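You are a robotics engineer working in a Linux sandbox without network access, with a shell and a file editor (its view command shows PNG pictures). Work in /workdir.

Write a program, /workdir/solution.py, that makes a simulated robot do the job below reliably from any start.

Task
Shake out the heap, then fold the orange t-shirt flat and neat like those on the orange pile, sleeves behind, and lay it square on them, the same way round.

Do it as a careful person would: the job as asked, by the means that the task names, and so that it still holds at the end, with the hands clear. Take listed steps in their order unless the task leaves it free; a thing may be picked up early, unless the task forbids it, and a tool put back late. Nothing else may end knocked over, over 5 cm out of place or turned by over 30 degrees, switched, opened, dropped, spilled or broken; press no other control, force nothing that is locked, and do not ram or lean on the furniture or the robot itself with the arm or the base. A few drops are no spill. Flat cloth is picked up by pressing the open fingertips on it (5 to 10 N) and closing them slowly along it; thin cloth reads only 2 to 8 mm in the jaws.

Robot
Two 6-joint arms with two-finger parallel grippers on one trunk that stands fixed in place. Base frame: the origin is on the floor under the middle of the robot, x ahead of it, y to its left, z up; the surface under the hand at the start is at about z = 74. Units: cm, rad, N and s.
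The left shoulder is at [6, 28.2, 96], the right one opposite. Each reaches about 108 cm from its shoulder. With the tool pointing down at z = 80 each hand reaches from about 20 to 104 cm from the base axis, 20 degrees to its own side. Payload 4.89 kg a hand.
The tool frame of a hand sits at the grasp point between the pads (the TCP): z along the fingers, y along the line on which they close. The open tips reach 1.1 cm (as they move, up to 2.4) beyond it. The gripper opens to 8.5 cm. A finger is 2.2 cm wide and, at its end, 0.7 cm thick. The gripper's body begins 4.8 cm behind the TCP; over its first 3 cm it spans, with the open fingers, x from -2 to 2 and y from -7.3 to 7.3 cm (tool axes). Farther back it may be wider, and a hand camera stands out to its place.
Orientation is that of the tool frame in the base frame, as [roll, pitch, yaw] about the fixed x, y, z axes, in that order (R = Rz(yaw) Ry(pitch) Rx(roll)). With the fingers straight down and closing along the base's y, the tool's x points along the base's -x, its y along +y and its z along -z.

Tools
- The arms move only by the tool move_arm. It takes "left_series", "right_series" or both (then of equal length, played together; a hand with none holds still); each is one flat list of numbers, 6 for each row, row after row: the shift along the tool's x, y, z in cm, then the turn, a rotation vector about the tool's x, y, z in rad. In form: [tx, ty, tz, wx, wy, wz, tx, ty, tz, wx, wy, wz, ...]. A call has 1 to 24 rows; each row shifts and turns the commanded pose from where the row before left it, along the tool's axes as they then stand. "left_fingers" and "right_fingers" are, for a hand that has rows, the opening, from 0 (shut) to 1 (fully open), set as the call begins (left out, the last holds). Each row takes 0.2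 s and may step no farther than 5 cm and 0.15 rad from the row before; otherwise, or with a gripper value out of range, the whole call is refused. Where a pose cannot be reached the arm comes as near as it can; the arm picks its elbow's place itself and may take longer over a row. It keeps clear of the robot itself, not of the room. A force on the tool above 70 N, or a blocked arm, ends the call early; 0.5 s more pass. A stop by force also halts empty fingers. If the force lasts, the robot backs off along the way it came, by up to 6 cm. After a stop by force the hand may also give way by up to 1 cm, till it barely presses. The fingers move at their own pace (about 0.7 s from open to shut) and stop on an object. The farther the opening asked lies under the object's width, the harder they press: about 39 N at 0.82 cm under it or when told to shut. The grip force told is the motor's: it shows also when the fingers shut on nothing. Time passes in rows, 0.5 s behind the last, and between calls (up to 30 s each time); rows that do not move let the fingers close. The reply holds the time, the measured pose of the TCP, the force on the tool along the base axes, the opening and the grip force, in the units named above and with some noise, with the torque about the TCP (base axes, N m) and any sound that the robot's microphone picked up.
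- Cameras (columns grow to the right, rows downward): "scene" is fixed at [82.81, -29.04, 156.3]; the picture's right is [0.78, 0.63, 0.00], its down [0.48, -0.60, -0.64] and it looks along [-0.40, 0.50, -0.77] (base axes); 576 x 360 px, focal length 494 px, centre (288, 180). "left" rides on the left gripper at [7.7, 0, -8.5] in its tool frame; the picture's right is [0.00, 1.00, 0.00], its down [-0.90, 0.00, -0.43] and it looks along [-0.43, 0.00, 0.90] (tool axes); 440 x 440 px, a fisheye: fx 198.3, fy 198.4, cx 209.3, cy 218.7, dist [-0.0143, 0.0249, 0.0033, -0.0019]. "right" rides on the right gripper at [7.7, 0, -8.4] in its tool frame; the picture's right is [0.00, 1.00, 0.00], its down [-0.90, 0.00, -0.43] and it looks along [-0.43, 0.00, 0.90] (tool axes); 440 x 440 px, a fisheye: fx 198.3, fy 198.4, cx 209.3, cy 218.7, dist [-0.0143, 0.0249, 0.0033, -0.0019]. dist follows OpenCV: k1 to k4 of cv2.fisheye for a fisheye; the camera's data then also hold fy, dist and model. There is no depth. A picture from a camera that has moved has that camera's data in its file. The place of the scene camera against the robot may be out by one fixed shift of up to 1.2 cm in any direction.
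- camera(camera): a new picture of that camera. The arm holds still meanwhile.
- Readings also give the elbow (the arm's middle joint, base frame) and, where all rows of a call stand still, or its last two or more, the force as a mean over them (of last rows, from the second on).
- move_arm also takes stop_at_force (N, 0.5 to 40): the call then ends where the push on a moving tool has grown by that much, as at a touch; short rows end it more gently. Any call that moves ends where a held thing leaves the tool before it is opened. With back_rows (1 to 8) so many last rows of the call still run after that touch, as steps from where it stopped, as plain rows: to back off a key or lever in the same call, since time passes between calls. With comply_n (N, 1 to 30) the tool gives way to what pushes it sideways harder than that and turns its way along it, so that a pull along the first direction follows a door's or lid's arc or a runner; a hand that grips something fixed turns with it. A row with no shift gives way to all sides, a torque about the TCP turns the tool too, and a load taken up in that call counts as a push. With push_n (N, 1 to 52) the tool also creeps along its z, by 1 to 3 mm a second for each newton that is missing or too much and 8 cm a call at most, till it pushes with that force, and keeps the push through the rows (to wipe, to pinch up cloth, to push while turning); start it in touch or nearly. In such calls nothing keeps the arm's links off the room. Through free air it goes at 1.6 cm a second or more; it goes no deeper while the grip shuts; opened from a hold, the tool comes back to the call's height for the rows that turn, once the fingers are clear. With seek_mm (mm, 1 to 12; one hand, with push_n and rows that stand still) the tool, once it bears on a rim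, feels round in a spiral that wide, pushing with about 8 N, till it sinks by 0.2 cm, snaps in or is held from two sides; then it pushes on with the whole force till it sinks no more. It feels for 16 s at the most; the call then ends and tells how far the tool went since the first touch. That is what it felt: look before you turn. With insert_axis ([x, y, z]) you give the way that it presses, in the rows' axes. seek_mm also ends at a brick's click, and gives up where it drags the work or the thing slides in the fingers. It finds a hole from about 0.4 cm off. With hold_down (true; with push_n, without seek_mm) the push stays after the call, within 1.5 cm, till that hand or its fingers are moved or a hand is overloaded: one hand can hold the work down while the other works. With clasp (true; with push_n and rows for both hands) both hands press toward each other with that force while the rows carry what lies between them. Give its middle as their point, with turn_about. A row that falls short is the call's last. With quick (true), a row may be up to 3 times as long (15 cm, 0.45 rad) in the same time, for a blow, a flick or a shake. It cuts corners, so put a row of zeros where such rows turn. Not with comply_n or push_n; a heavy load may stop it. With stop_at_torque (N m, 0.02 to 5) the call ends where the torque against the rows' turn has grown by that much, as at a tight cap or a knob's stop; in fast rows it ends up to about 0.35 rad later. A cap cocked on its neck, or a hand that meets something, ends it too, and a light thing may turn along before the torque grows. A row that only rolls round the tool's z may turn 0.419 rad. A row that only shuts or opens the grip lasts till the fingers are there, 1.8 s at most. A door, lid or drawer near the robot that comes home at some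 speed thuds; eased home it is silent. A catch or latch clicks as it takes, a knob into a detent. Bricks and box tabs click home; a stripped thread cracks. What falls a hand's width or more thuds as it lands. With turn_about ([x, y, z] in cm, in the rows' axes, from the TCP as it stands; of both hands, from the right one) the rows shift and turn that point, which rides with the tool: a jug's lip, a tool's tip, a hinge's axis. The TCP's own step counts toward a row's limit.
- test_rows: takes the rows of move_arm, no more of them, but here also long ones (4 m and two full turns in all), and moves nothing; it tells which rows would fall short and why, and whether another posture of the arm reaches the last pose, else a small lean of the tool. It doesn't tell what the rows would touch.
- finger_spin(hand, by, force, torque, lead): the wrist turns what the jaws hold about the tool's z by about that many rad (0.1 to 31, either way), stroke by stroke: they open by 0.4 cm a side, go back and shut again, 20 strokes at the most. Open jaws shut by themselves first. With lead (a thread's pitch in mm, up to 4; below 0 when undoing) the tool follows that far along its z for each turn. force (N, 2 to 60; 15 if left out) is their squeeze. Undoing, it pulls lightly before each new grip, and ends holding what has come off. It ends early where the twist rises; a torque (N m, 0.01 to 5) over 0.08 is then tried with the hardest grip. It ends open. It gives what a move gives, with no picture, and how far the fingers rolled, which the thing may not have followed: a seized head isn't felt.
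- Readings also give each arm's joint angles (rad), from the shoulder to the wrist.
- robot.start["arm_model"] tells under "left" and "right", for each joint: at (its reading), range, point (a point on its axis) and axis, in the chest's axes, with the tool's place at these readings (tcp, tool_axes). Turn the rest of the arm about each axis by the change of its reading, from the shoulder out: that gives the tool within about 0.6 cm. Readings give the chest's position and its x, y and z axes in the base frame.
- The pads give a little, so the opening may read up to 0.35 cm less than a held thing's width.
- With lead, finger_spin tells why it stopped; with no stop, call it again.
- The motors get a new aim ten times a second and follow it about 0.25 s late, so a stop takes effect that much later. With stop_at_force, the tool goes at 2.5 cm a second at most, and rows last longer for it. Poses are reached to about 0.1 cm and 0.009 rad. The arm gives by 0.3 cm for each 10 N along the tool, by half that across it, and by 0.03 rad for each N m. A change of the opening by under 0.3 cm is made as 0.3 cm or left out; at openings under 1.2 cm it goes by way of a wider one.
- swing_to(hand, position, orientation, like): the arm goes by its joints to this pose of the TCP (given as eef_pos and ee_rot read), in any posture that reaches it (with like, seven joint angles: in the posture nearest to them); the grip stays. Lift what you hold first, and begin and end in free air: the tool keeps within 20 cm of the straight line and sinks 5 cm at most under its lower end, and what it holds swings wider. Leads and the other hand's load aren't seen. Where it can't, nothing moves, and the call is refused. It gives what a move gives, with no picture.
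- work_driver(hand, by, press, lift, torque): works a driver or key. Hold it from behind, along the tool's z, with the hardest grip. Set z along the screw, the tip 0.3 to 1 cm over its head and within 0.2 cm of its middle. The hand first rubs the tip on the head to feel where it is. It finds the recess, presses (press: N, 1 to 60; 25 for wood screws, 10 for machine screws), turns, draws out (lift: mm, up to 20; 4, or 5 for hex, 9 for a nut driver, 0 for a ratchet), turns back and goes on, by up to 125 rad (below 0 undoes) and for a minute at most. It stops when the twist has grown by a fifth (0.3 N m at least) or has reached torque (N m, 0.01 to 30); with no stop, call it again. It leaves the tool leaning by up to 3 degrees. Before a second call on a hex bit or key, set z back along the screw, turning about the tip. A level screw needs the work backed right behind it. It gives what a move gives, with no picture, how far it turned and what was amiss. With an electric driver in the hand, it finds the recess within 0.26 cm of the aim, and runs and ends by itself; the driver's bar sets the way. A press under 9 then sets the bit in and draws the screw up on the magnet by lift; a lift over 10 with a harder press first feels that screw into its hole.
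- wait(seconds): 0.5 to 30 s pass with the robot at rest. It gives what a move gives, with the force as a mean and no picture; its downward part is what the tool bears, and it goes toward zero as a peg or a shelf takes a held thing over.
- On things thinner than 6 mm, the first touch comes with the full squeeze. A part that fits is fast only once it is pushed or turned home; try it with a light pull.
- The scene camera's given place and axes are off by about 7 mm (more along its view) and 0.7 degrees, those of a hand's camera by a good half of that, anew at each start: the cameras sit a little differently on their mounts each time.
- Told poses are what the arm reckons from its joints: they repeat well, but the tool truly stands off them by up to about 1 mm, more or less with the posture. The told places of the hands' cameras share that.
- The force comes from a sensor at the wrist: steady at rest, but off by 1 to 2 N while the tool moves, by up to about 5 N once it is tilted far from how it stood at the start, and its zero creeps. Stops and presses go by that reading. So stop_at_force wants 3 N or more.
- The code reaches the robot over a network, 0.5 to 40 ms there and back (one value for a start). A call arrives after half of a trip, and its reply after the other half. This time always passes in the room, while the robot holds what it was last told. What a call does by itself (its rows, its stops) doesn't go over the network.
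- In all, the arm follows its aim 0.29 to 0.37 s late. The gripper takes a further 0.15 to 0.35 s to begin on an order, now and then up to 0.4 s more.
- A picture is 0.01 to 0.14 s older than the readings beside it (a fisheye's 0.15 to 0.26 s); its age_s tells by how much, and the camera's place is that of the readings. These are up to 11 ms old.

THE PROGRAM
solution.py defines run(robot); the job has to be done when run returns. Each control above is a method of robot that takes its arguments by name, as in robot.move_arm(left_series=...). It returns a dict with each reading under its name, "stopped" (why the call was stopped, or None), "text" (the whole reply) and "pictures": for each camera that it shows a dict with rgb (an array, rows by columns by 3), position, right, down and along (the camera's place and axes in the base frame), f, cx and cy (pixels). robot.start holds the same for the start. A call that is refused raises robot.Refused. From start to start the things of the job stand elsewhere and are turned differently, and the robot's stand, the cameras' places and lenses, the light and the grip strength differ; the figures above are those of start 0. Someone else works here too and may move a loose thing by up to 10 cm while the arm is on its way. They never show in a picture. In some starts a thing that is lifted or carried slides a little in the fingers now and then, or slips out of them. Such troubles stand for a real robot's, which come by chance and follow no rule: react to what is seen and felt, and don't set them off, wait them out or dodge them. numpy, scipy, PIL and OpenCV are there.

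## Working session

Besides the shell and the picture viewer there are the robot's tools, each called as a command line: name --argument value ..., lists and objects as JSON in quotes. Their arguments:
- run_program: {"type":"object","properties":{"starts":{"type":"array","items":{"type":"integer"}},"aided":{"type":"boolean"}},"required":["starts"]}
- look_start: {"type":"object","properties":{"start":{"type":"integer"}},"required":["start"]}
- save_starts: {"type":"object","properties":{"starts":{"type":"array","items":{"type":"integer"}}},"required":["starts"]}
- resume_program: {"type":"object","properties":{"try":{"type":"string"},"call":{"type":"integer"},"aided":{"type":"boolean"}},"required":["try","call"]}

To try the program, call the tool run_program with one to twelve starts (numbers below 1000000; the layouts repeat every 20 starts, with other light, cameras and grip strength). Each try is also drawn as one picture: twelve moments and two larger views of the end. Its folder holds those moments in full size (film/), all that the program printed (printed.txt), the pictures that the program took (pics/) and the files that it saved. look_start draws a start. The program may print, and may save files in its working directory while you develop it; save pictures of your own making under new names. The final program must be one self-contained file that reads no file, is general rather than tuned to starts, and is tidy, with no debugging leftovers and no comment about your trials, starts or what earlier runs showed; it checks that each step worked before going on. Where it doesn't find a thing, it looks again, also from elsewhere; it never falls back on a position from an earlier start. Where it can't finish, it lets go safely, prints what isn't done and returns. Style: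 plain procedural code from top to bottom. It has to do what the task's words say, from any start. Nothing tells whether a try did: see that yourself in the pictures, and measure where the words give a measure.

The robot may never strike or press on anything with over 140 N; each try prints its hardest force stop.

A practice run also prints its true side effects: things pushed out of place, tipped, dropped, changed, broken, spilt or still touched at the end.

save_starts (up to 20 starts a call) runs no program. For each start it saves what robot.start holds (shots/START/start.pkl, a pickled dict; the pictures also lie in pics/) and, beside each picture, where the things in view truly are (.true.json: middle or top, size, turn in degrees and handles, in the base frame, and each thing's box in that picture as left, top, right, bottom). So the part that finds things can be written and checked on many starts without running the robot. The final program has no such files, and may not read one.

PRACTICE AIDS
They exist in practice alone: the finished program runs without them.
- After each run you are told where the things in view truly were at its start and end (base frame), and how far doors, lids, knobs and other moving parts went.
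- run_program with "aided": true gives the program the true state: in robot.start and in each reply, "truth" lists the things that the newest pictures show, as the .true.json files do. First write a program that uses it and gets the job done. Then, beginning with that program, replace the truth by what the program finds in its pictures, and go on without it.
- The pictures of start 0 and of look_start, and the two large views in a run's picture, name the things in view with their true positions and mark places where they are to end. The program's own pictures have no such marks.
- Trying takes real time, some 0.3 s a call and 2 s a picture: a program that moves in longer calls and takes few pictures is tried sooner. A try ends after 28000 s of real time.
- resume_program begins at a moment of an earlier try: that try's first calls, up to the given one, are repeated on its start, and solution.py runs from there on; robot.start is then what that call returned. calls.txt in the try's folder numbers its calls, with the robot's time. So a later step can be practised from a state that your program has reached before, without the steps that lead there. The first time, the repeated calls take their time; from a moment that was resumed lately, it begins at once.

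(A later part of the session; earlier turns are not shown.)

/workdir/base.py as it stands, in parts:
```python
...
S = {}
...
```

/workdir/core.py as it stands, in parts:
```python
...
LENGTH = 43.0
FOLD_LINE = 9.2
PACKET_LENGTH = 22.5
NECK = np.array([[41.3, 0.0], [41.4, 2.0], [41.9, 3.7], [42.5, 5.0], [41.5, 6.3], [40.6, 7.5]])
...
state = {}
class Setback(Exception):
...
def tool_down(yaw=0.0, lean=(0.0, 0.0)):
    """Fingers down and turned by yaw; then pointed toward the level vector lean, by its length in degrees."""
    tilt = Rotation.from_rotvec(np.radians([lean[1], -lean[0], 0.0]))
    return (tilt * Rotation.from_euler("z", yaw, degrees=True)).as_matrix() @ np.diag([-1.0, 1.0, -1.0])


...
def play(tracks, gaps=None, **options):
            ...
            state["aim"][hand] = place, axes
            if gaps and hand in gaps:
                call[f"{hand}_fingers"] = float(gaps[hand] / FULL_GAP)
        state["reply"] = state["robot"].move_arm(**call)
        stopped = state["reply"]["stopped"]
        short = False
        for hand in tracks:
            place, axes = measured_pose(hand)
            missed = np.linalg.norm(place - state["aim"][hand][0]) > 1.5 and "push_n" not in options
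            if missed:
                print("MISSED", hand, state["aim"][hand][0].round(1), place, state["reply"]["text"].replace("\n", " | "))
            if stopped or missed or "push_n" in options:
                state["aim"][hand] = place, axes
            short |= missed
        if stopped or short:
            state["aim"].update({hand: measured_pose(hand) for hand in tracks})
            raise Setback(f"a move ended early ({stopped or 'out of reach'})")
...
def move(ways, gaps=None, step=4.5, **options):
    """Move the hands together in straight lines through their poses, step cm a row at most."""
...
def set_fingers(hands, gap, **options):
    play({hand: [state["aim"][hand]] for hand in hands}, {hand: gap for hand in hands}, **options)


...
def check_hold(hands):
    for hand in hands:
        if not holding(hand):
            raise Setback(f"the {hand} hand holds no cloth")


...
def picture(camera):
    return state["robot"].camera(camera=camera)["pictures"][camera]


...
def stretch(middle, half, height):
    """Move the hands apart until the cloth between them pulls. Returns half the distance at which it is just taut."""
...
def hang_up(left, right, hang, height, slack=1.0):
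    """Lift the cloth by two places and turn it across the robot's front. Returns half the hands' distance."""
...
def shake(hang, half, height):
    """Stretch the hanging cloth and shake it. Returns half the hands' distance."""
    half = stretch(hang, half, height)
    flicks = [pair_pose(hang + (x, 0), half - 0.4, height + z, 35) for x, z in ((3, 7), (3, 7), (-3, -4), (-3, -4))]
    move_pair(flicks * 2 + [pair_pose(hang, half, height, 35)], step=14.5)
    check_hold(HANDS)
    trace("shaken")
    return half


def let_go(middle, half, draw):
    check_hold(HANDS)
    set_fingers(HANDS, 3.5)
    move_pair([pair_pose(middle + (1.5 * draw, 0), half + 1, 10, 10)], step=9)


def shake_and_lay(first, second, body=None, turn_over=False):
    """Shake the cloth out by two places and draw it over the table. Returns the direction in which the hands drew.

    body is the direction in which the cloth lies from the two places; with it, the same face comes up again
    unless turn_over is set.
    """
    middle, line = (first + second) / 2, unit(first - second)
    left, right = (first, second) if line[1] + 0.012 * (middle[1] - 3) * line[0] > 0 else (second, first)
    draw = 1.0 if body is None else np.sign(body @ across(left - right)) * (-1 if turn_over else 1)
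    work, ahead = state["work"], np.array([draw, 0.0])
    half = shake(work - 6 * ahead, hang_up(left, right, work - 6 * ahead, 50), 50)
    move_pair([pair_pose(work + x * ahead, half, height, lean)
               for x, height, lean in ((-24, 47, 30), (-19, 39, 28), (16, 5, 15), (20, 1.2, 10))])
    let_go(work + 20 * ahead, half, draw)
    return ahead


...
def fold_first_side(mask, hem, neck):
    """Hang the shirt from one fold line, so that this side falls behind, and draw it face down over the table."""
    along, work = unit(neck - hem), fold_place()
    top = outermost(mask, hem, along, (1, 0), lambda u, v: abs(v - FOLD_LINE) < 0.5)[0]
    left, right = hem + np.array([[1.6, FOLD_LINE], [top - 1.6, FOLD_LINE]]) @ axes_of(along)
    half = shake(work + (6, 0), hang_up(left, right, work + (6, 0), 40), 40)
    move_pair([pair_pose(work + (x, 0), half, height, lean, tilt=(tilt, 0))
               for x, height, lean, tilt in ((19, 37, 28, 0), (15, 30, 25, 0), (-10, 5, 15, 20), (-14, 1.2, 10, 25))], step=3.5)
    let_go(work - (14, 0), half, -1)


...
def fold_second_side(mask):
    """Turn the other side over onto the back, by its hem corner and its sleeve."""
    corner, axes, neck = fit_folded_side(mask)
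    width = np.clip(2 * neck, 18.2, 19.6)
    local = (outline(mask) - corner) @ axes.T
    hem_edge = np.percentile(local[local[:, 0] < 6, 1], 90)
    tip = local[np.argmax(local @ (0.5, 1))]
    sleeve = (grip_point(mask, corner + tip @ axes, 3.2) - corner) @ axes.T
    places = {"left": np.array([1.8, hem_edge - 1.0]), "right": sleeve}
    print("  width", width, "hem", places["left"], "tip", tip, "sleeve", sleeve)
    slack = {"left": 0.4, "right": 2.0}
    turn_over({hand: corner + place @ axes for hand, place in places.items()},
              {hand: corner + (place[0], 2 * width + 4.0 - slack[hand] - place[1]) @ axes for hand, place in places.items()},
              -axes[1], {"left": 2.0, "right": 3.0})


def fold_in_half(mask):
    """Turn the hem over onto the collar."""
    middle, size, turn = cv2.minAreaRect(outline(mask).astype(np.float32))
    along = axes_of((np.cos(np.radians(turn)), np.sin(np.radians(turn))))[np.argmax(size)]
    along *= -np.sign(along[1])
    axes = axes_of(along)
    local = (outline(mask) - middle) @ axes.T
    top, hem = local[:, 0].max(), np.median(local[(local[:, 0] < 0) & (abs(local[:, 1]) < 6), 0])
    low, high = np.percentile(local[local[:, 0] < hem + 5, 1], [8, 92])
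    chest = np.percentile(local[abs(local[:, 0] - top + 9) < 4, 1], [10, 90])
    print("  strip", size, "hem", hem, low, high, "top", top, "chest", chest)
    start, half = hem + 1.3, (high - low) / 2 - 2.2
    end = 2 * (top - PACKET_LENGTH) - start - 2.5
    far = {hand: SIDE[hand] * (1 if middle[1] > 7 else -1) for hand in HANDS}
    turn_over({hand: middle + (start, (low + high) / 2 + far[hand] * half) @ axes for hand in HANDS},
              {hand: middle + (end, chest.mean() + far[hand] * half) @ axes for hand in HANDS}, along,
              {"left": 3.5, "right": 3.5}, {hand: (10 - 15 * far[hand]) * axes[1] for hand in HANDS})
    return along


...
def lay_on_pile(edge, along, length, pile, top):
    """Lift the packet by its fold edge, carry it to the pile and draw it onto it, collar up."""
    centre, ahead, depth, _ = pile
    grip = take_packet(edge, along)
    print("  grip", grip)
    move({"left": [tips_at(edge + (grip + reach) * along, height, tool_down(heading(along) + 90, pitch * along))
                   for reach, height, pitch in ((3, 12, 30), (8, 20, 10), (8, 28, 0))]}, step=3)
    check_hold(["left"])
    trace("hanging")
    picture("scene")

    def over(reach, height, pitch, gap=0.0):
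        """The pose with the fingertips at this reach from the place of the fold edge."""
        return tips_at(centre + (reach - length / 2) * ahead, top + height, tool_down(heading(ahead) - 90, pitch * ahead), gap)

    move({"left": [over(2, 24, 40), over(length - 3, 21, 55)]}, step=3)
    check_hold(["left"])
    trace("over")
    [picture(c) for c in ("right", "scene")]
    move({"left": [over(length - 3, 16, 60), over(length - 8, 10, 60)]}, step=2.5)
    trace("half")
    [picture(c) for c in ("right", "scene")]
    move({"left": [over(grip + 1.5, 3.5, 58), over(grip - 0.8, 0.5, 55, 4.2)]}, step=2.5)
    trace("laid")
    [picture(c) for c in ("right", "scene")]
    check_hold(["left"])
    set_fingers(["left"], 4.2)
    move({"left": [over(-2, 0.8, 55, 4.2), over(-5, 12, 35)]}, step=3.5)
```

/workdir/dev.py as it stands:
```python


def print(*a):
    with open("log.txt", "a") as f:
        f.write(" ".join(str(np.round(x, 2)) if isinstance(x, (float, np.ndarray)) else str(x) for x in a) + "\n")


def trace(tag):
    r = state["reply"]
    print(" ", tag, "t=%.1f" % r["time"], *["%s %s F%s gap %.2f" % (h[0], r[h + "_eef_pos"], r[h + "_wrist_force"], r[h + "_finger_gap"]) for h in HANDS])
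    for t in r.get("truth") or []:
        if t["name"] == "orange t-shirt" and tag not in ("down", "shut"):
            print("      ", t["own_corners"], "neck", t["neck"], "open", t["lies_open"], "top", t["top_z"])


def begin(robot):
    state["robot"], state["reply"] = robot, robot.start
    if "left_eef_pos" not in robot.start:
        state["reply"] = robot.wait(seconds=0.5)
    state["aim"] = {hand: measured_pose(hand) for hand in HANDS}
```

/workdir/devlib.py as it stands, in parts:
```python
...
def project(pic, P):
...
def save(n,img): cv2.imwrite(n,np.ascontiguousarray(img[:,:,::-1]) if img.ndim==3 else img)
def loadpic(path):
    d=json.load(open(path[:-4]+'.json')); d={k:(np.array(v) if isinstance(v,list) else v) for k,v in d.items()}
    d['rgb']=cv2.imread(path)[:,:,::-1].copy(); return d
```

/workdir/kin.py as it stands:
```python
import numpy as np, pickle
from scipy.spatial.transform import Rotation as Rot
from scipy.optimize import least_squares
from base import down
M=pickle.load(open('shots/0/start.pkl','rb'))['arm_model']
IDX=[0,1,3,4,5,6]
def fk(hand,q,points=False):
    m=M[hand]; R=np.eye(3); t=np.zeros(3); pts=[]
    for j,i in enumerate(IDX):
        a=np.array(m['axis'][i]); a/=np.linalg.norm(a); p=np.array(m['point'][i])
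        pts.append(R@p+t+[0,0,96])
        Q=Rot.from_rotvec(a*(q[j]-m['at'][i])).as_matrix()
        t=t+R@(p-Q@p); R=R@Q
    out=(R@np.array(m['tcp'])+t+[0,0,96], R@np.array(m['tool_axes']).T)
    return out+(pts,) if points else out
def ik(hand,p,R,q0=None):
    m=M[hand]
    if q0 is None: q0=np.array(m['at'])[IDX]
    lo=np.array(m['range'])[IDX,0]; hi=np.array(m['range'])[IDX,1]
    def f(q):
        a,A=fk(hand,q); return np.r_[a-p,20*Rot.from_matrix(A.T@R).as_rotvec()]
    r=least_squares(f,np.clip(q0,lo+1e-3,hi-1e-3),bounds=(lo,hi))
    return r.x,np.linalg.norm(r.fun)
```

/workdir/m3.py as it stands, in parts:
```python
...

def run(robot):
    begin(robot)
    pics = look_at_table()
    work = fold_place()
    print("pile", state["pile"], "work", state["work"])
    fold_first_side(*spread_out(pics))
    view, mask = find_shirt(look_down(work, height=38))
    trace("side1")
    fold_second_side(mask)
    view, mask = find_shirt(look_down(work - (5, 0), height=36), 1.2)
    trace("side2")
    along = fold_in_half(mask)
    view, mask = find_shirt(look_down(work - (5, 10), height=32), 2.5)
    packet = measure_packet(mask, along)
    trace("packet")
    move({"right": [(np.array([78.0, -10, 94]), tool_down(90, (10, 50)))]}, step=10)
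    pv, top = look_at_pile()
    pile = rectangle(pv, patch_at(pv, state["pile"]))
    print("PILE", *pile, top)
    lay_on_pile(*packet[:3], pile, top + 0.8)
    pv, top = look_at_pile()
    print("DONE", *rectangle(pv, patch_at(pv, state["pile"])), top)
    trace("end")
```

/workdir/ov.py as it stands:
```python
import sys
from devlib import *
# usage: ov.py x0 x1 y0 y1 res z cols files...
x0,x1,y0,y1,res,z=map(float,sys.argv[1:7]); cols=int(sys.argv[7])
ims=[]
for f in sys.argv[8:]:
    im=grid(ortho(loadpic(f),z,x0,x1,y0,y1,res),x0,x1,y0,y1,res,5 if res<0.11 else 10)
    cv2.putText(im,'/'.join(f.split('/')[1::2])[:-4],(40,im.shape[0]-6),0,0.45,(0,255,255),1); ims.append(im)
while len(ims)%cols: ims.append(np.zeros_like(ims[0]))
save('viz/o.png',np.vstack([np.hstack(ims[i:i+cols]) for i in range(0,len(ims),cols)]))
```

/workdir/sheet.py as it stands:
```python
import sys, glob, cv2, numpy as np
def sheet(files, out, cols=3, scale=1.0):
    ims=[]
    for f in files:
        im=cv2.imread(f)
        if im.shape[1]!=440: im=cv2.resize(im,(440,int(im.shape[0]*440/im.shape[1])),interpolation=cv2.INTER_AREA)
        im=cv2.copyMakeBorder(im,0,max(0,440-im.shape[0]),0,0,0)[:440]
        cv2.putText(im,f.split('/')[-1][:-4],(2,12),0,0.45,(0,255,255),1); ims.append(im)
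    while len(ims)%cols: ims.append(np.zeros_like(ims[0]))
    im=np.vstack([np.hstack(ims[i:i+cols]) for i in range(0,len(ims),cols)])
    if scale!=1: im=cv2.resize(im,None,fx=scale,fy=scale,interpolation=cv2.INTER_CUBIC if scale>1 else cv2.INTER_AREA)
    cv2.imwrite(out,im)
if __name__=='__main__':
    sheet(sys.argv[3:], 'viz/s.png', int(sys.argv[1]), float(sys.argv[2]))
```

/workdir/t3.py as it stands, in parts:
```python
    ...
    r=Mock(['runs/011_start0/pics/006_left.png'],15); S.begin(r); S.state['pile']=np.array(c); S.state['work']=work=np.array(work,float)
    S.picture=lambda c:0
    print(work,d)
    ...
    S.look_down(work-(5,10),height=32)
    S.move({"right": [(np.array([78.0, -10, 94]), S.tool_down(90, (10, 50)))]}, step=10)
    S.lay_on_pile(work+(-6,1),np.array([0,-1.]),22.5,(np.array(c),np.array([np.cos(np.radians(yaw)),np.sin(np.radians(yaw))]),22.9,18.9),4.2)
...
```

```bash
cd /workdir; for s in 0 3 4 13; do grep MISSED runs/020_start$s/log.txt | head -1 | sed 's/left_wrist_force.*left_joint/J/; s/right_eef_pos.*right_joint/RJ/' | cut -c1-520; done; echo; tail -8 runs/020_start16/log.txt | cut -c1-220; echo; grep -n "fit hem" -A60 runs/020_start11/log.txt | cut -c1-200 | grep -v "^.*   \[\["
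```

```text
MISSED left [39.  27.5 77.8] [41.49 27.64 79.91] time: 76.1 | left_eef_pos: [41.49, 27.64, 79.91] | left_ee_rot: [2.751, 0.222, 1.532] | J angles: [-0.169, 0.248, 0.0, 2.772, 3.37, 1.29, -1.682] | left_elbow: [16.37, 43.09, 137.22] | left hand out of reach, approached as far as the arm can: row 19 (row 19: the arm would meet the robot's body; short by 0.6 cm and 0.017 rad) | RJ angles: [0.389, 0.375, 0.0, 2.531, 3.348, 1.518, 1.967] | right_elbow: [20.1, -35.49, 135.59] | left joints allow a turn about the tool's z
MISSED left [39.  34.  77.8] [42.17 34.26 80.47] time: 79.5 | left_eef_pos: [42.17, 34.26, 80.47] | left_ee_rot: [-2.77, -0.234, -1.614] | J angles: [-0.428, 0.131, 0.0, 2.779, 3.154, 1.204, 1.19] | left_elbow: [11.29, 43.7, 138.11] | left hand out of reach, approached as far as the arm can: row 19 (row 19: the arm would meet the robot's body; short by 1.6 cm and 0.035 rad) | RJ angles: [0.529, 0.436, 0.0, 2.423, 3.307, 1.581, -1.042] | right_elbow: [21.11, -32.29, 134.5] | left joints allow a turn about the tool's
MISSED left [ 62.5  17.  112. ] [ 64.29  17.57 112.31] time: 109.4 | left_eef_pos: [64.29, 17.57, 112.31] | left_ee_rot: [-3.119, -0.026, 3.135] | J angles: [0.173, 0.311, 0.0, 1.255, 1.543, 1.545, 0.166] | left_elbow: [18.72, 39.1, 136.51] | RJ angles: [0.321, 0.361, 0.0, 1.204, 1.562, 1.574, 0.321] | right_elbow: [20.1, -36.6, 135.69] | left joints allow a turn about the tool's z of: [3.142, -2.793] | right joints allow a turn about the tool's z of: [2.618, -3.316] | chest position: [0.01, -0.0, 95.99] | chest ax
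MISSED left [39.  29.5 77.8] [41.72 29.51 80.35] time: 84.4 | left_eef_pos: [41.72, 29.51, 80.35] | left_ee_rot: [-2.761, -0.22, -1.618] | J angles: [-0.241, 0.188, 0.0, 2.772, 3.279, 1.267, 1.375] | left_elbow: [13.91, 43.22, 137.7] | left hand out of reach, approached as far as the arm can: row 19 (row 19: the arm would meet the robot's body; short by 0.8 cm and 0.017 rad) | RJ angles: [0.396, 0.386, 0.0, 2.534, 3.365, 1.525, -1.164] | right_elbow: [20.51, -35.2, 135.41] | left joints allow a turn about the tool'

  print 64.94
HEM [34.25 13.38] [ 1.   -0.02] True 1.06
  fit hem [33.96 12.98 -0.   16.1 ] neck shift [ 1.25 -0.78] misfit 0.21
  down t=57.5 l [35.38, 22.13, 76.63] F[0.1, -0.2, 0.9] gap 4.19 r [73.64, 21.17, 76.73] F[-0.3, 0.0, 5.9] gap 4.29
  shut t=63.1 l [35.37, 22.09, 76.75] F[-0.8, -0.8, 10.6] gap 0.45 r [73.6, 21.21, 76.9] F[1.0, -0.1, 6.3] gap 0.51
  lifted t=68.0 l [60.23, 32.41, 116.23] F[0.5, -2.2, 0.7] gap 0.40 r [59.86, -6.19, 116.35] F[0.8, -0.2, -1.3] gap 0.48
       [[60.7, 33.0, 110.0], [58.5, 31.8, 91.2], [57.9, -1.3, 83.5], [60.5, -0.3, 102.7]] neck [61.7, -7.1, 108.3] open 0.18 top 116.8
  half 19.8 pull 1.2

37:  fit hem [77.02  4.57  3.15 15.71] neck shift [-0.69 -0.36] misfit 0.26
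38-  down t=64.1 l [75.66, -4.59, 76.69] F[-1.0, 0.3, 8.3] gap 4.25 r [38.41, -4.53, 76.53] F[-0.8, -0.6, 2.1] gap 4.25
39-  shut t=69.7 l [75.7, -4.57, 76.89] F[-0.3, -0.7, 5.7] gap 0.48 r [38.46, -4.48, 76.67] F[1.0, -0.4, 5.7] gap 0.29
40-  lifted t=73.8 l [60.32, 22.61, 116.38] F[-0.3, -0.5, -1.4] gap 0.31 r [60.11, -14.64, 116.26] F[-2.6, 0.9, -3.1] gap 0.24
42-  half 19.0 pull 1.4
43-  half 20.7 pull 7.5
44-  shaken t=78.0 l [60.35, 24.31, 116.4] F[-0.3, -1.3, -1.2] gap 0.31 r [60.06, -16.41, 116.27] F[-2.3, 1.8, -4.0] gap 0.24
46-  side1 t=88.4 l [63.67, 17.35, 112.06] F[0.1, 0.2, -0.5] gap 8.52 r [62.61, -9.1, 111.68] F[-0.8, -0.2, 0.4] gap 8.52
48-  fold fit [3.725e+01 2.642e+01 1.000e-02] misfit 0.25 neck [0.35 7.58] misfit 0.34
49-  width 18.2 hem [ 1.8  22.72] tip [32.62 33.04] sleeve [32.26 31.41]
50-  down t=92.0 l [60.52, 24.77, 76.77] F[0.1, 0.3, 0.1] gap 3.67 r [68.96, -5.64, 76.7] F[-1.4, -0.7, 8.4] gap 3.60
51-  shut t=95.1 l [60.52, 24.76, 76.81] F[-1.0, 0.5, 6.8] gap 0.29 r [68.89, -5.63, 76.82] F[0.1, 0.2, 7.0] gap 0.24
52-  over t=98.6 l [53.36, 24.76, 78.22] F[-0.1, 0.4, 0.1] gap 0.24 r [43.22, -5.96, 79.23] F[-0.2, -1.2, 2.6] gap 0.19
54-  side2 t=104.5 l [57.53, 17.0, 109.75] F[0.2, 0.0, -0.4] gap 8.52 r [57.51, -9.04, 109.78] F[-0.7, -0.4, 0.2] gap 8.52
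56-  strip (43.6648063659668, 18.9547119140625) hem -21.32 -9.29 9.27 top 21.83 chest [-7.5   9.22]
57-  down t=108.2 l [39.51, 25.78, 76.75] F[-0.1, 0.3, 0.8] gap 3.65 r [54.77, 25.01, 76.89] F[-1.8, 0.3, 7.6] gap 3.65
58-  shut t=109.8 l [39.54, 25.78, 76.79] F[-1.4, -0.6, 5.5] gap 0.17 r [54.78, 24.94, 77.07] F[-0.5, -0.1, 6.3] gap 0.43
59-  over t=114.5 l [38.58, -11.7, 79.92] F[-0.6, 0.3, 0.1] gap 0.17 r [53.88, -12.4, 79.7] F[-1.7, 1.3, -2.6] gap 0.41
61-  packet [47.62  6.35] [-0.07 -1.  ] length 21.3 width 18.6 misfit 0.13 out 0.4
62-  packet t=120.4 l [57.5, 6.8, 105.75] F[0.1, 0.3, -0.2] gap 8.52 r [57.6, -19.06, 105.64] F[0.0, 0.0, 0.3] gap 8.47
64-PILE [87.12 40.5 ] [ 1. -0.] 21.5 18.25 4.0
65-  down t=133.0 l [47.69, 6.41, 78.0] F[0.1, -0.1, 0.6] gap 6.53 r [78.03, -9.99, 93.59] F[-2.7, 1.0, -3.2] gap 8.47
66-  under t=134.7 l [47.32, 2.47, 78.02] F[-1.4, 2.0, 2.4] gap 6.53 r [78.03, -9.98, 93.59] F[-2.8, 0.8, -3.3] gap 8.47
68-  gripped t=137.2 l [47.31, 2.45, 78.15] F[-1.0, -0.5, -2.1] gap 0.89 r [78.03, -9.98, 93.58] F[-3.2, 1.3, -3.4] gap 8.47
70-  grip 5.63
71-  hanging t=140.1 l [46.66, -7.37, 104.09] F[-0.2, 0.5, -1.4] gap 0.84 r [78.04, -9.99, 93.57] F[-3.1, 0.8, -3.2] gap 8.47
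73-  over t=146.7 l [92.85, 40.31, 101.52] F[-0.8, 0.4, -1.1] gap 0.77 r [78.04, -10.0, 93.57] F[-2.5, 1.1, -3.4] gap 8.47
75-  half t=148.9 l [87.77, 40.4, 90.4] F[-1.0, -0.3, -0.3] gap 0.77 r [78.04, -10.02, 93.58] F[-2.5, 1.1, -3.4] gap 8.47
77-  laid t=150.7 l [79.58, 40.39, 82.64] F[-0.3, 0.0, -0.1] gap 0.77 r [78.04, -10.02, 93.58] F[-2.4, 0.9, -2.9] gap 8.47
79-DONE [85.12 40.12] [ 1. -0.] 21.5 16.5 9.0
80-  end t=160.2 l [80.1, 47.76, 104.82] F[0.0, -0.1, -0.1] gap 8.52 r [78.04, -9.98, 93.58] F[-2.6, 0.9, -3.6] gap 8.47
```

View /workdir/runs/020_start11/film.png

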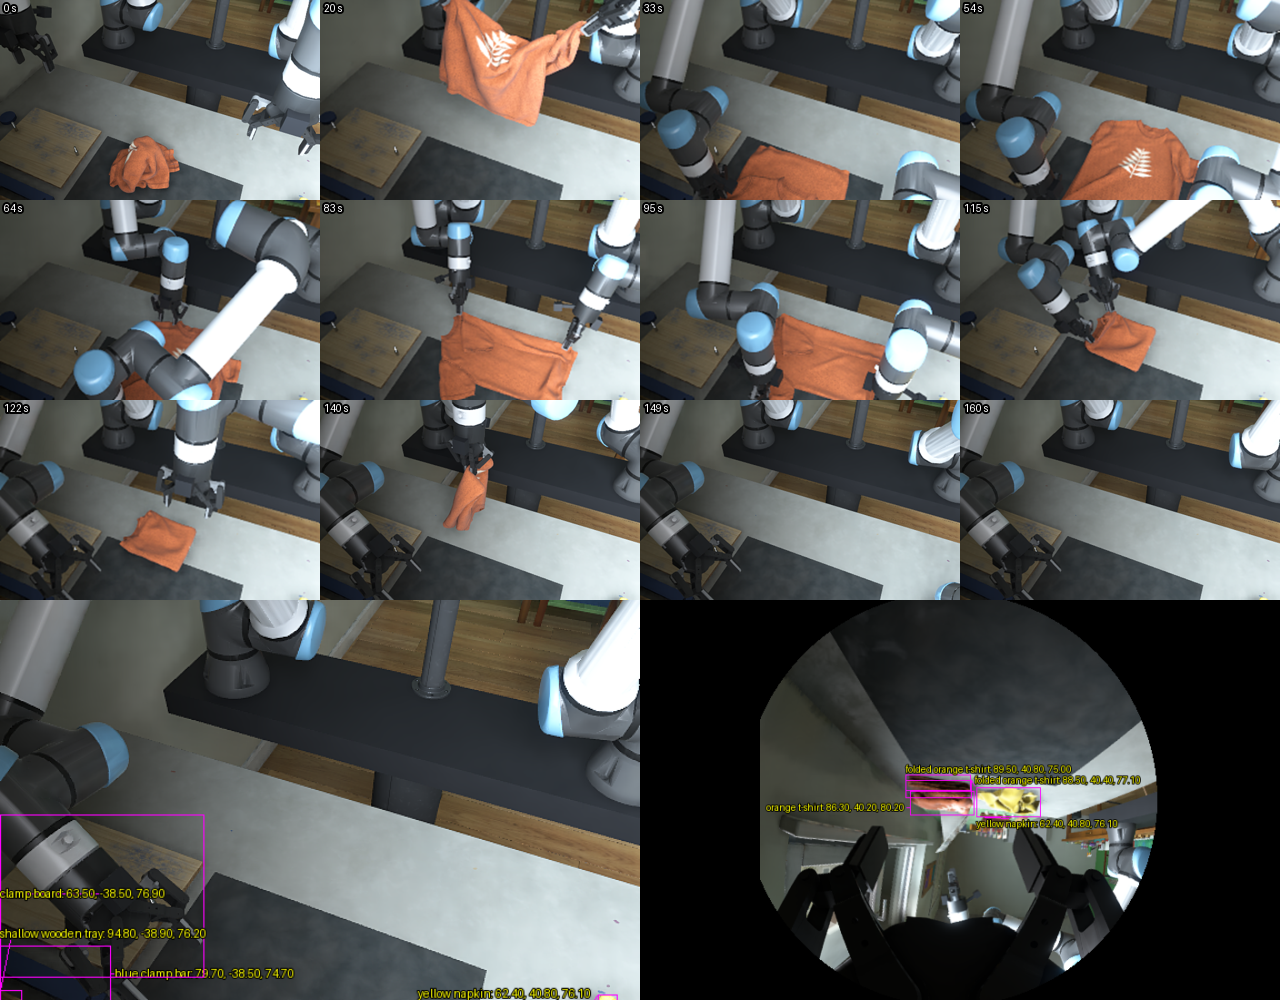

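```bash
cd /workdir && ls runs/020_start11/pics | grep png | tr '\n' ' '; python3 sheet.py 4 0.9 $(ls runs/020_start11/pics/*.png | grep -v scene | tail -n 16)
```

```text
000_left.png 000_right.png 000_scene.png 003_left.png 004_right.png 006_left.png 029_left.png 030_right.png 047_left.png 048_right.png 066_left.png 067_right.png 073_right.png 074_scene.png 080_left.png 081_right.png 087_right.png 088_scene.png 093_left.png 094_right.png 099_left.png 102_left.png 108_left.png 109_scene.png 111_scene.png 114_right.png 115_scene.png 117_right.png 118_scene.png 120_right.png 121_scene.png 126_left.png 130_left.png 
```

View /workdir/viz/s.png

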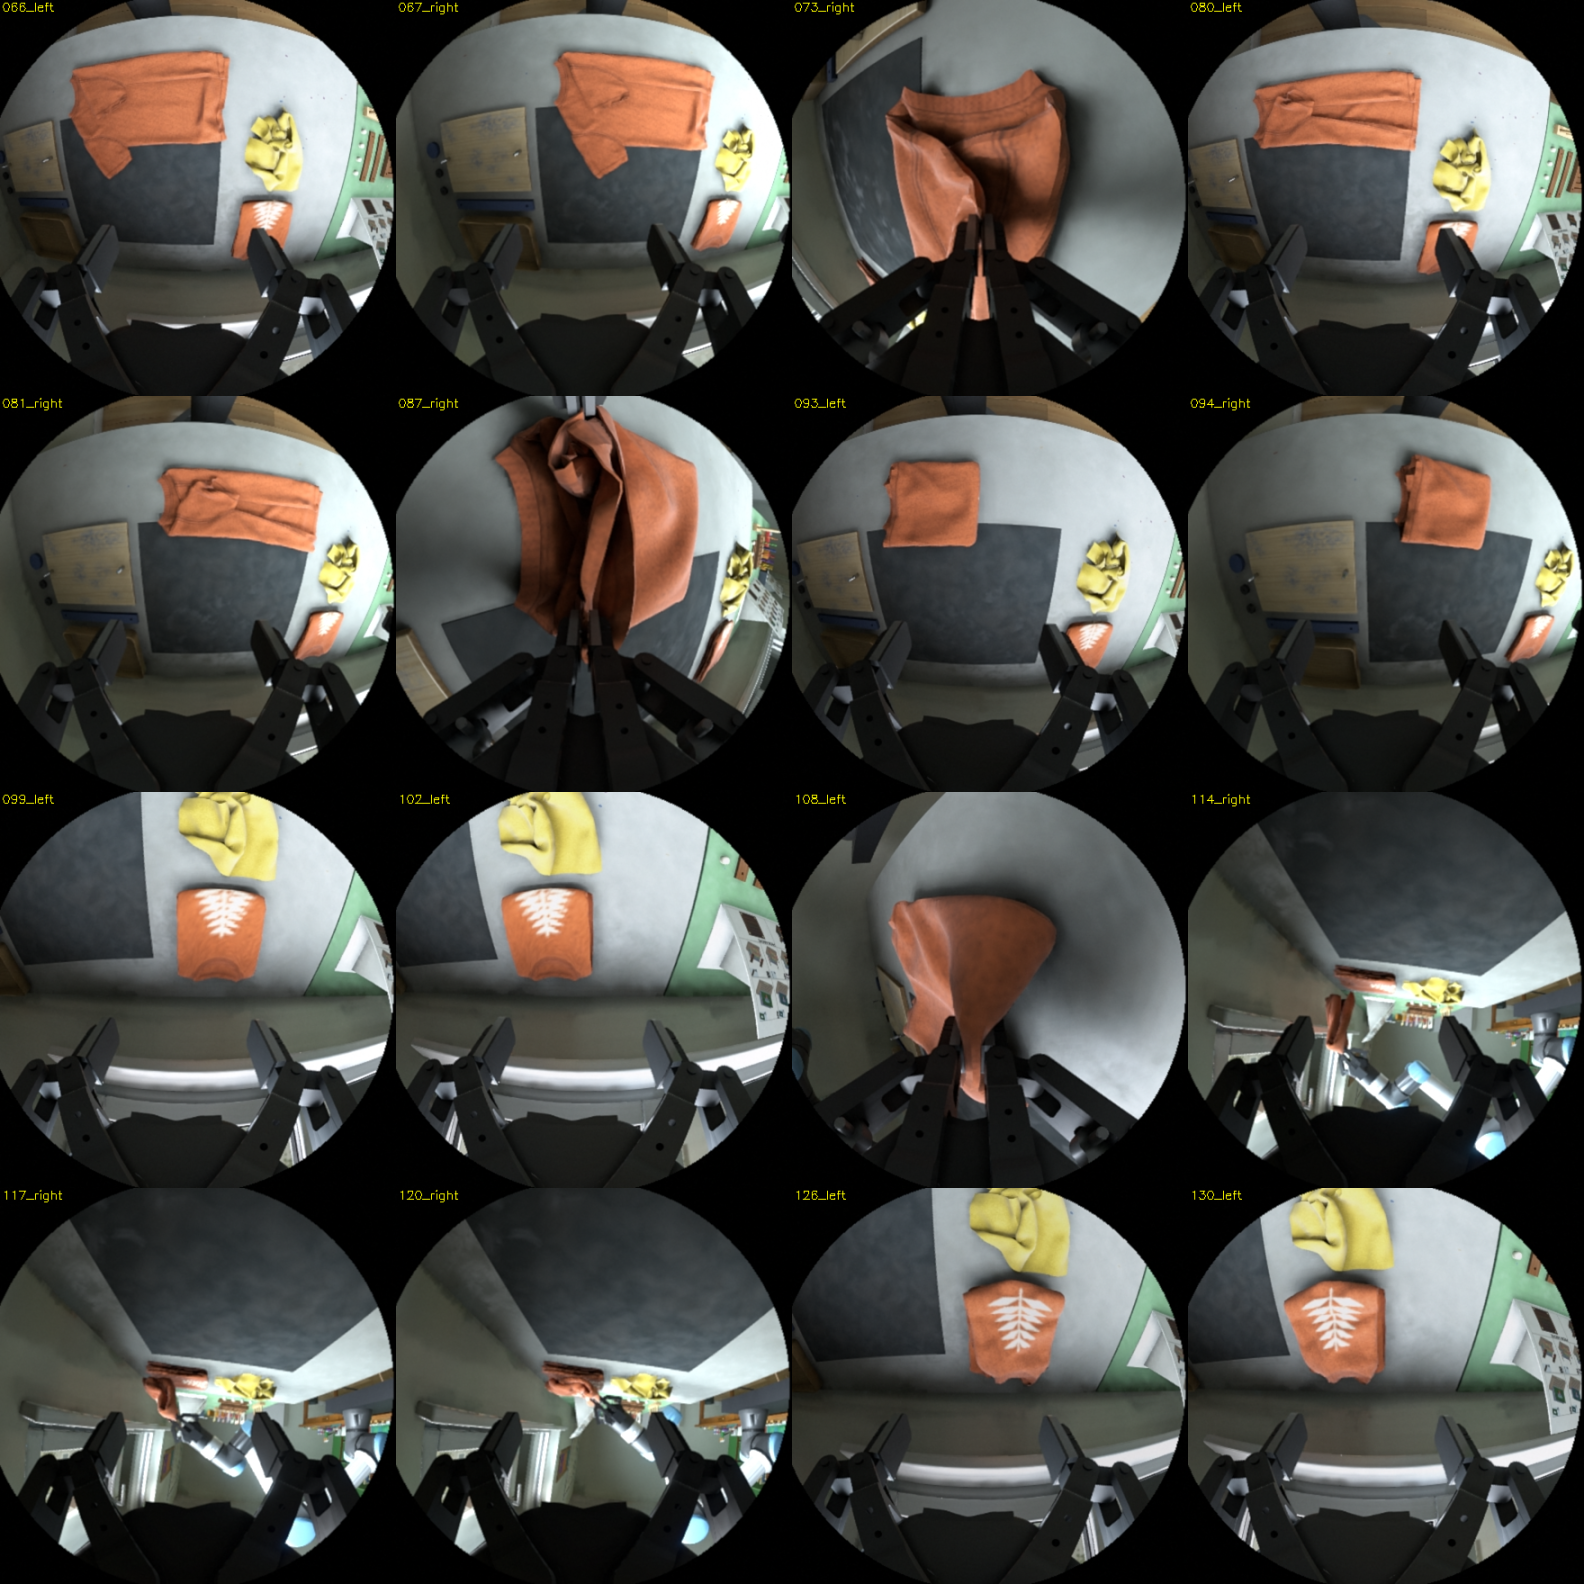

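```bash
cd /workdir && cat > zoom.py <<'E'
import sys, cv2, numpy as np
from devlib import *
# usage: zoom.py x y z radius_px cols files...  (crops round a 3D point, upright)
P=np.array(list(map(float,sys.argv[1:4]))); r=int(sys.argv[4]); cols=int(sys.argv[5]); ims=[]
for f in sys.argv[6:]:
    p=loadpic(f); c=project(p,P); up=project(p,P+(0.3,0,1))-c
    M=cv2.getRotationMatrix2D((float(c[0]),float(c[1])),np.degrees(np.arctan2(up[0],-up[1])),240/r); M[:,2]+=240-c
    im=cv2.warpAffine(p['rgb'],M,(480,480),flags=cv2.INTER_CUBIC); cv2.putText(im,'/'.join(f.split('/')[1::2])[:-4],(4,14),0,0.45,(0,255,255),1); ims.append(im)
while len(ims)%cols: ims.append(np.zeros_like(ims[0]))
save('viz/z.png',np.vstack([np.hstack(ims[i:i+cols]) for i in range(0,len(ims),cols)]))
E
R=runs/020_start11/pics; python3 zoom.py 88 40 88 60 3 $R/114_right.png $R/117_right.png $R/120_right.png; python3 ov.py 70 104 23 57 0.071 81.5 3 $R/102_left.png $R/126_left.png $R/130_left.png; python3 -c "
import cv2,numpy as np
a=cv2.imread('viz/z.png');b=cv2.imread('viz/o.png');b=cv2.resize(b,(a.shape[1],480));cv2.imwrite('viz/s.png',np.vstack([a,b]))"; tail -12 runs/020_start11/log.txt | grep "\[\["
```

```text
       [[44.3, -9.6, 87.0], [53.4, -10.1, 85.7], [43.8, -8.5, 95.4], [53.2, -7.3, 92.6]] neck [46.9, -7.7, 85.0] open 0.1 top 105.8
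       [[99.2, 42.2, 85.4], [92.7, 38.3, 81.1], [96.4, 42.9, 93.8], [95.2, 36.0, 90.1]] neck [102.7, 40.0, 85.1] open 0.1 top 103.3
       [[96.7, 42.1, 78.3], [90.2, 38.4, 78.3], [91.4, 42.7, 82.9], [94.1, 35.3, 81.1]] neck [100.6, 39.7, 78.7] open 0.14 top 92.2
       [[95.0, 41.8, 80.3], [89.9, 38.4, 78.3], [87.5, 43.5, 79.1], [90.6, 34.7, 81.1]] neck [97.1, 39.5, 80.9] open 0.2 top 84.9
       [[95.1, 41.9, 80.0], [89.9, 38.4, 78.3], [87.5, 43.5, 79.2], [90.7, 34.7, 81.0]] neck [97.2, 39.6, 80.3] open 0.22 top 83.3
```

View /workdir/viz/s.png

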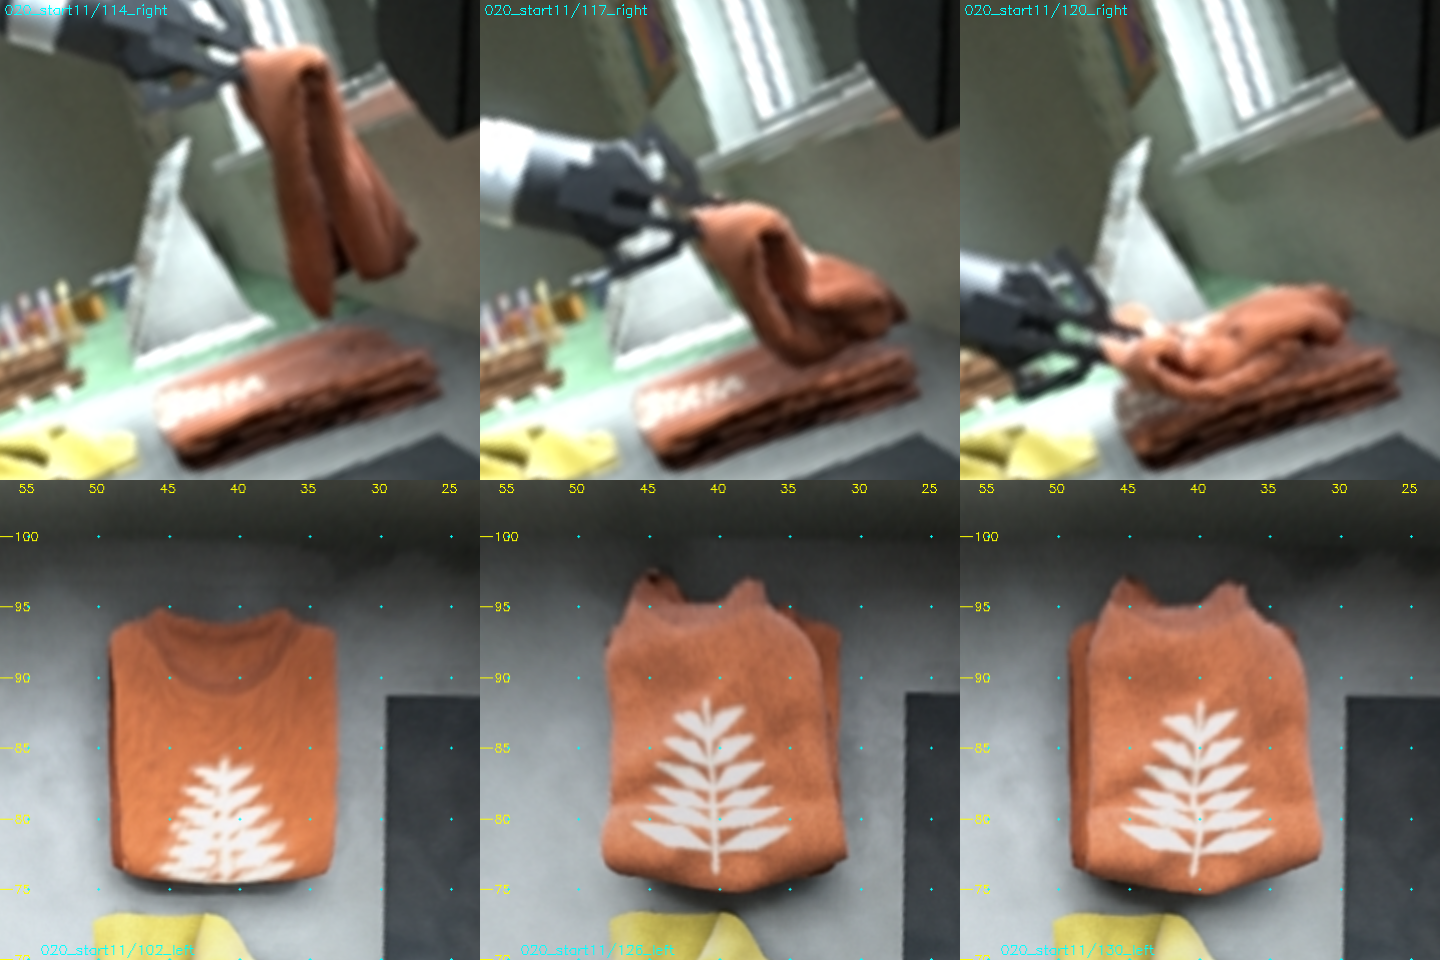

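```bash
cd /workdir
python3 - <<'E'
s=open('core.py').read()
s=s.replace('FOLD_LINE = 9.2\nPACKET_LENGTH = 22.5','FOLD_LINE = 10.0\nPACKET_LENGTH = 23.0')
s=s.replace('''missed = np.linalg.norm(place - state["aim"][hand][0]) > 1.5 and "push_n" not in options''','''missed = "out of reach" in state["reply"]["text"] and np.linalg.norm(place - state["aim"][hand][0]) > 0.6''')
s=s.replace('''    half = shake(work + (6, 0), hang_up(left, right, work + (6, 0), 40), 40)
''','''    half = shake(work + (6, 0), hang_up(left, right, work + (6, 0), 40, 0.0), 40)
''')
s=s.replace('''((19, 37, 28, 0), (15, 30, 25, 0), (-10, 5, 15, 20), (-14, 1.2, 10, 25))], step=3.5)
    let_go(work - (14, 0), half, -1)''','''((20, 37, 28, 0), (16, 30, 25, 0), (-9, 5, 15, 8), (-13, 1.2, 10, 12))], step=3.5)
    let_go(work - (13, 0), half, -1)''')
s=s.replace('''    """Stretch the hanging cloth and shake it. Returns half the hands' distance."""
    half = stretch(hang, half, height)
''','''    """Shake the hanging cloth."""
''')
s=s.replace('''    trace("shaken")
    return half
''','''    trace("shaken")
''')
s=s.replace('''    half = shake(work + (6, 0), hang_up(left, right, work + (6, 0), 40, 0.0), 40)
''','''    half = hang_up(left, right, work + (6, 0), 40, 0.0)
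    shake(work + (6, 0), half, 40)
''')
s=s.replace('''    half = shake(work - 6 * ahead, hang_up(left, right, work - 6 * ahead, 50), 50)
''','''    half = stretch(work - 6 * ahead, hang_up(left, right, work - 6 * ahead, 50), 50)
    shake(work - 6 * ahead, half, 50)
''')
s=s.replace('width = np.clip(2 * neck, 18.2, 19.6)','width = np.clip(2 * neck, 18.6, 19.8)')
s=s.replace('slack = {"left": 0.4, "right": 2.0}','slack = {"left": 1.0, "right": 2.0}')
s=s.replace('start, half = hem + 1.3, (high - low) / 2 - 2.2','start, half = hem + 2.6, (high - low) / 2 - 2.4')
a=s.index('    move({"left": [over(2, 24, 40)')
s=s[:a]+'''    first, second, lead, late = state["variant"]
    move({"left": [over(2, 24, first * 0.7), over(length - lead, 22, first)]}, step=3)
    check_hold(["left"])
    trace("over")
    [picture(c) for c in ("right", "scene")]
    move({"left": [over(length - lead - 0.5, 18.5, first), over(length - lead - late, 11, second)]}, step=2.5)
    trace("half")
    [picture(c) for c in ("right", "scene")]
    move({"left": [over(grip + 2, 3.5, 48), over(grip - 1.0, 0.5, 50, 4.2), over(grip - 0.2, 0.5, 50, 4.2)]}, step=2.5)
    trace("laid")
    [picture(c) for c in ("right", "scene")]
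    check_hold(["left"])
    set_fingers(["left"], 4.2)
    move({"left": [over(-2, 0.8, 50, 4.2), over(-5, 12, 35)]}, step=3.5)
    picture("right")
'''
open('core.py','w').write(s)
m=open('m3.py').read()
m=m.replace('''def run(robot):
    begin(robot)
''','''def job(robot):
    state["variant"] = [(25, 40, 2.5, 6), (10, 25, 2.0, 8), (40, 50, 4, 8)][int(round(robot.start["pictures"]["scene"]["position"][2])) % 3]
    print("variant", state["variant"])
''').replace('np.array([78.0, -10, 94]), tool_down(90, (10, 50))','np.array([80.0, -6, 94]), tool_down(90, (10, 45))')
open('m3.py','w').write(m)
open('dev.py','a').write('''

def run(robot):
    begin(robot)
    try:
        job(robot)
    except Exception:
        import traceback
        print("CRASH", traceback.format_exc()[-900:])
''')
k=open('kin.py').read().replace("hi=np.array(m['range'])[IDX,1]\n","hi=np.array(m['range'])[IDX,1]; hi[2]=min(hi[2],2.74)\n"); open('kin.py','w').write(k)
t=open('t3.py').read().replace("S.picture=lambda c:0","S.picture=lambda c:0; S.state['variant']=(10,25,2,8)").replace('np.array([78.0, -10, 94]), S.tool_down(90, (10, 50))','np.array([80.0, -6, 94]), S.tool_down(90, (10, 45))'); open('t3.py','w').write(t)
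E
cat core.py dev.py m3.py > solution.py; python3 t3.py | grep -v "side\|half"; python3 -c "
import pickle
for s in range(20): print(s,int(round(pickle.load(open(f'shots/{s}/start.pkl','rb'))['pictures']['scene']['position'][2]))%3,end='; ')"
```

```text
[55.  8.] 1
 t 67.80000000000003
[58. -2.] -1
UNREACHABLE call 36 left [(3, [98.0, 35.0, 103.0], np.float64(0.6))] 1
UNREACHABLE call 37 left [(0, [98.0, 35.0, 101.0], np.float64(0.1))] 1
 t 68.20000000000002
[59. 14.] 1
UNREACHABLE call 36 left [(0, [97.0, 51.0, 103.0], np.float64(0.2)), (1, [99.0, 51.0, 103.0], np.float64(1.5))] 3
UNREACHABLE call 37 left [(0, [102.0, 51.0, 101.0], np.float64(2.4)), (1, [102.0, 51.0, 99.0], np.float64(1.9))] 2
 t 68.40000000000002
[59.  6.] -1
UNREACHABLE call 36 left [(1, [99.0, 37.0, 103.0], np.float64(1.2)), (2, [102.0, 36.0, 103.0], np.float64(2.6))] 2
UNREACHABLE call 37 left [(0, [101.0, 37.0, 101.0], np.float64(2.1)), (1, [101.0, 37.0, 99.0], np.float64(1.6))] 2
 t 68.00000000000003
0 0; 1 1; 2 1; 3 2; 4 1; 5 0; 6 0; 7 0; 8 0; 9 0; 10 0; 11 1; 12 2; 13 1; 14 2; 15 0; 16 2; 17 2; 18 2; 19 2; 
```

```bash
cd /workdir && sed -i 's/(10, 25, 2.0, 8)/(25, 35, 3.5, 9)/' m3.py && sed -i 's/(10,25,2,8)/(25,40,2.5,6)/' t3.py && cat core.py dev.py m3.py > solution.py; python3 t3.py | grep -v "side\|half"
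```

```text
[55.  8.] 1
 t 67.60000000000002
[58. -2.] -1
 t 68.00000000000003
[59. 14.] 1
 t 68.20000000000002
[59.  6.] -1
 t 67.80000000000003
```

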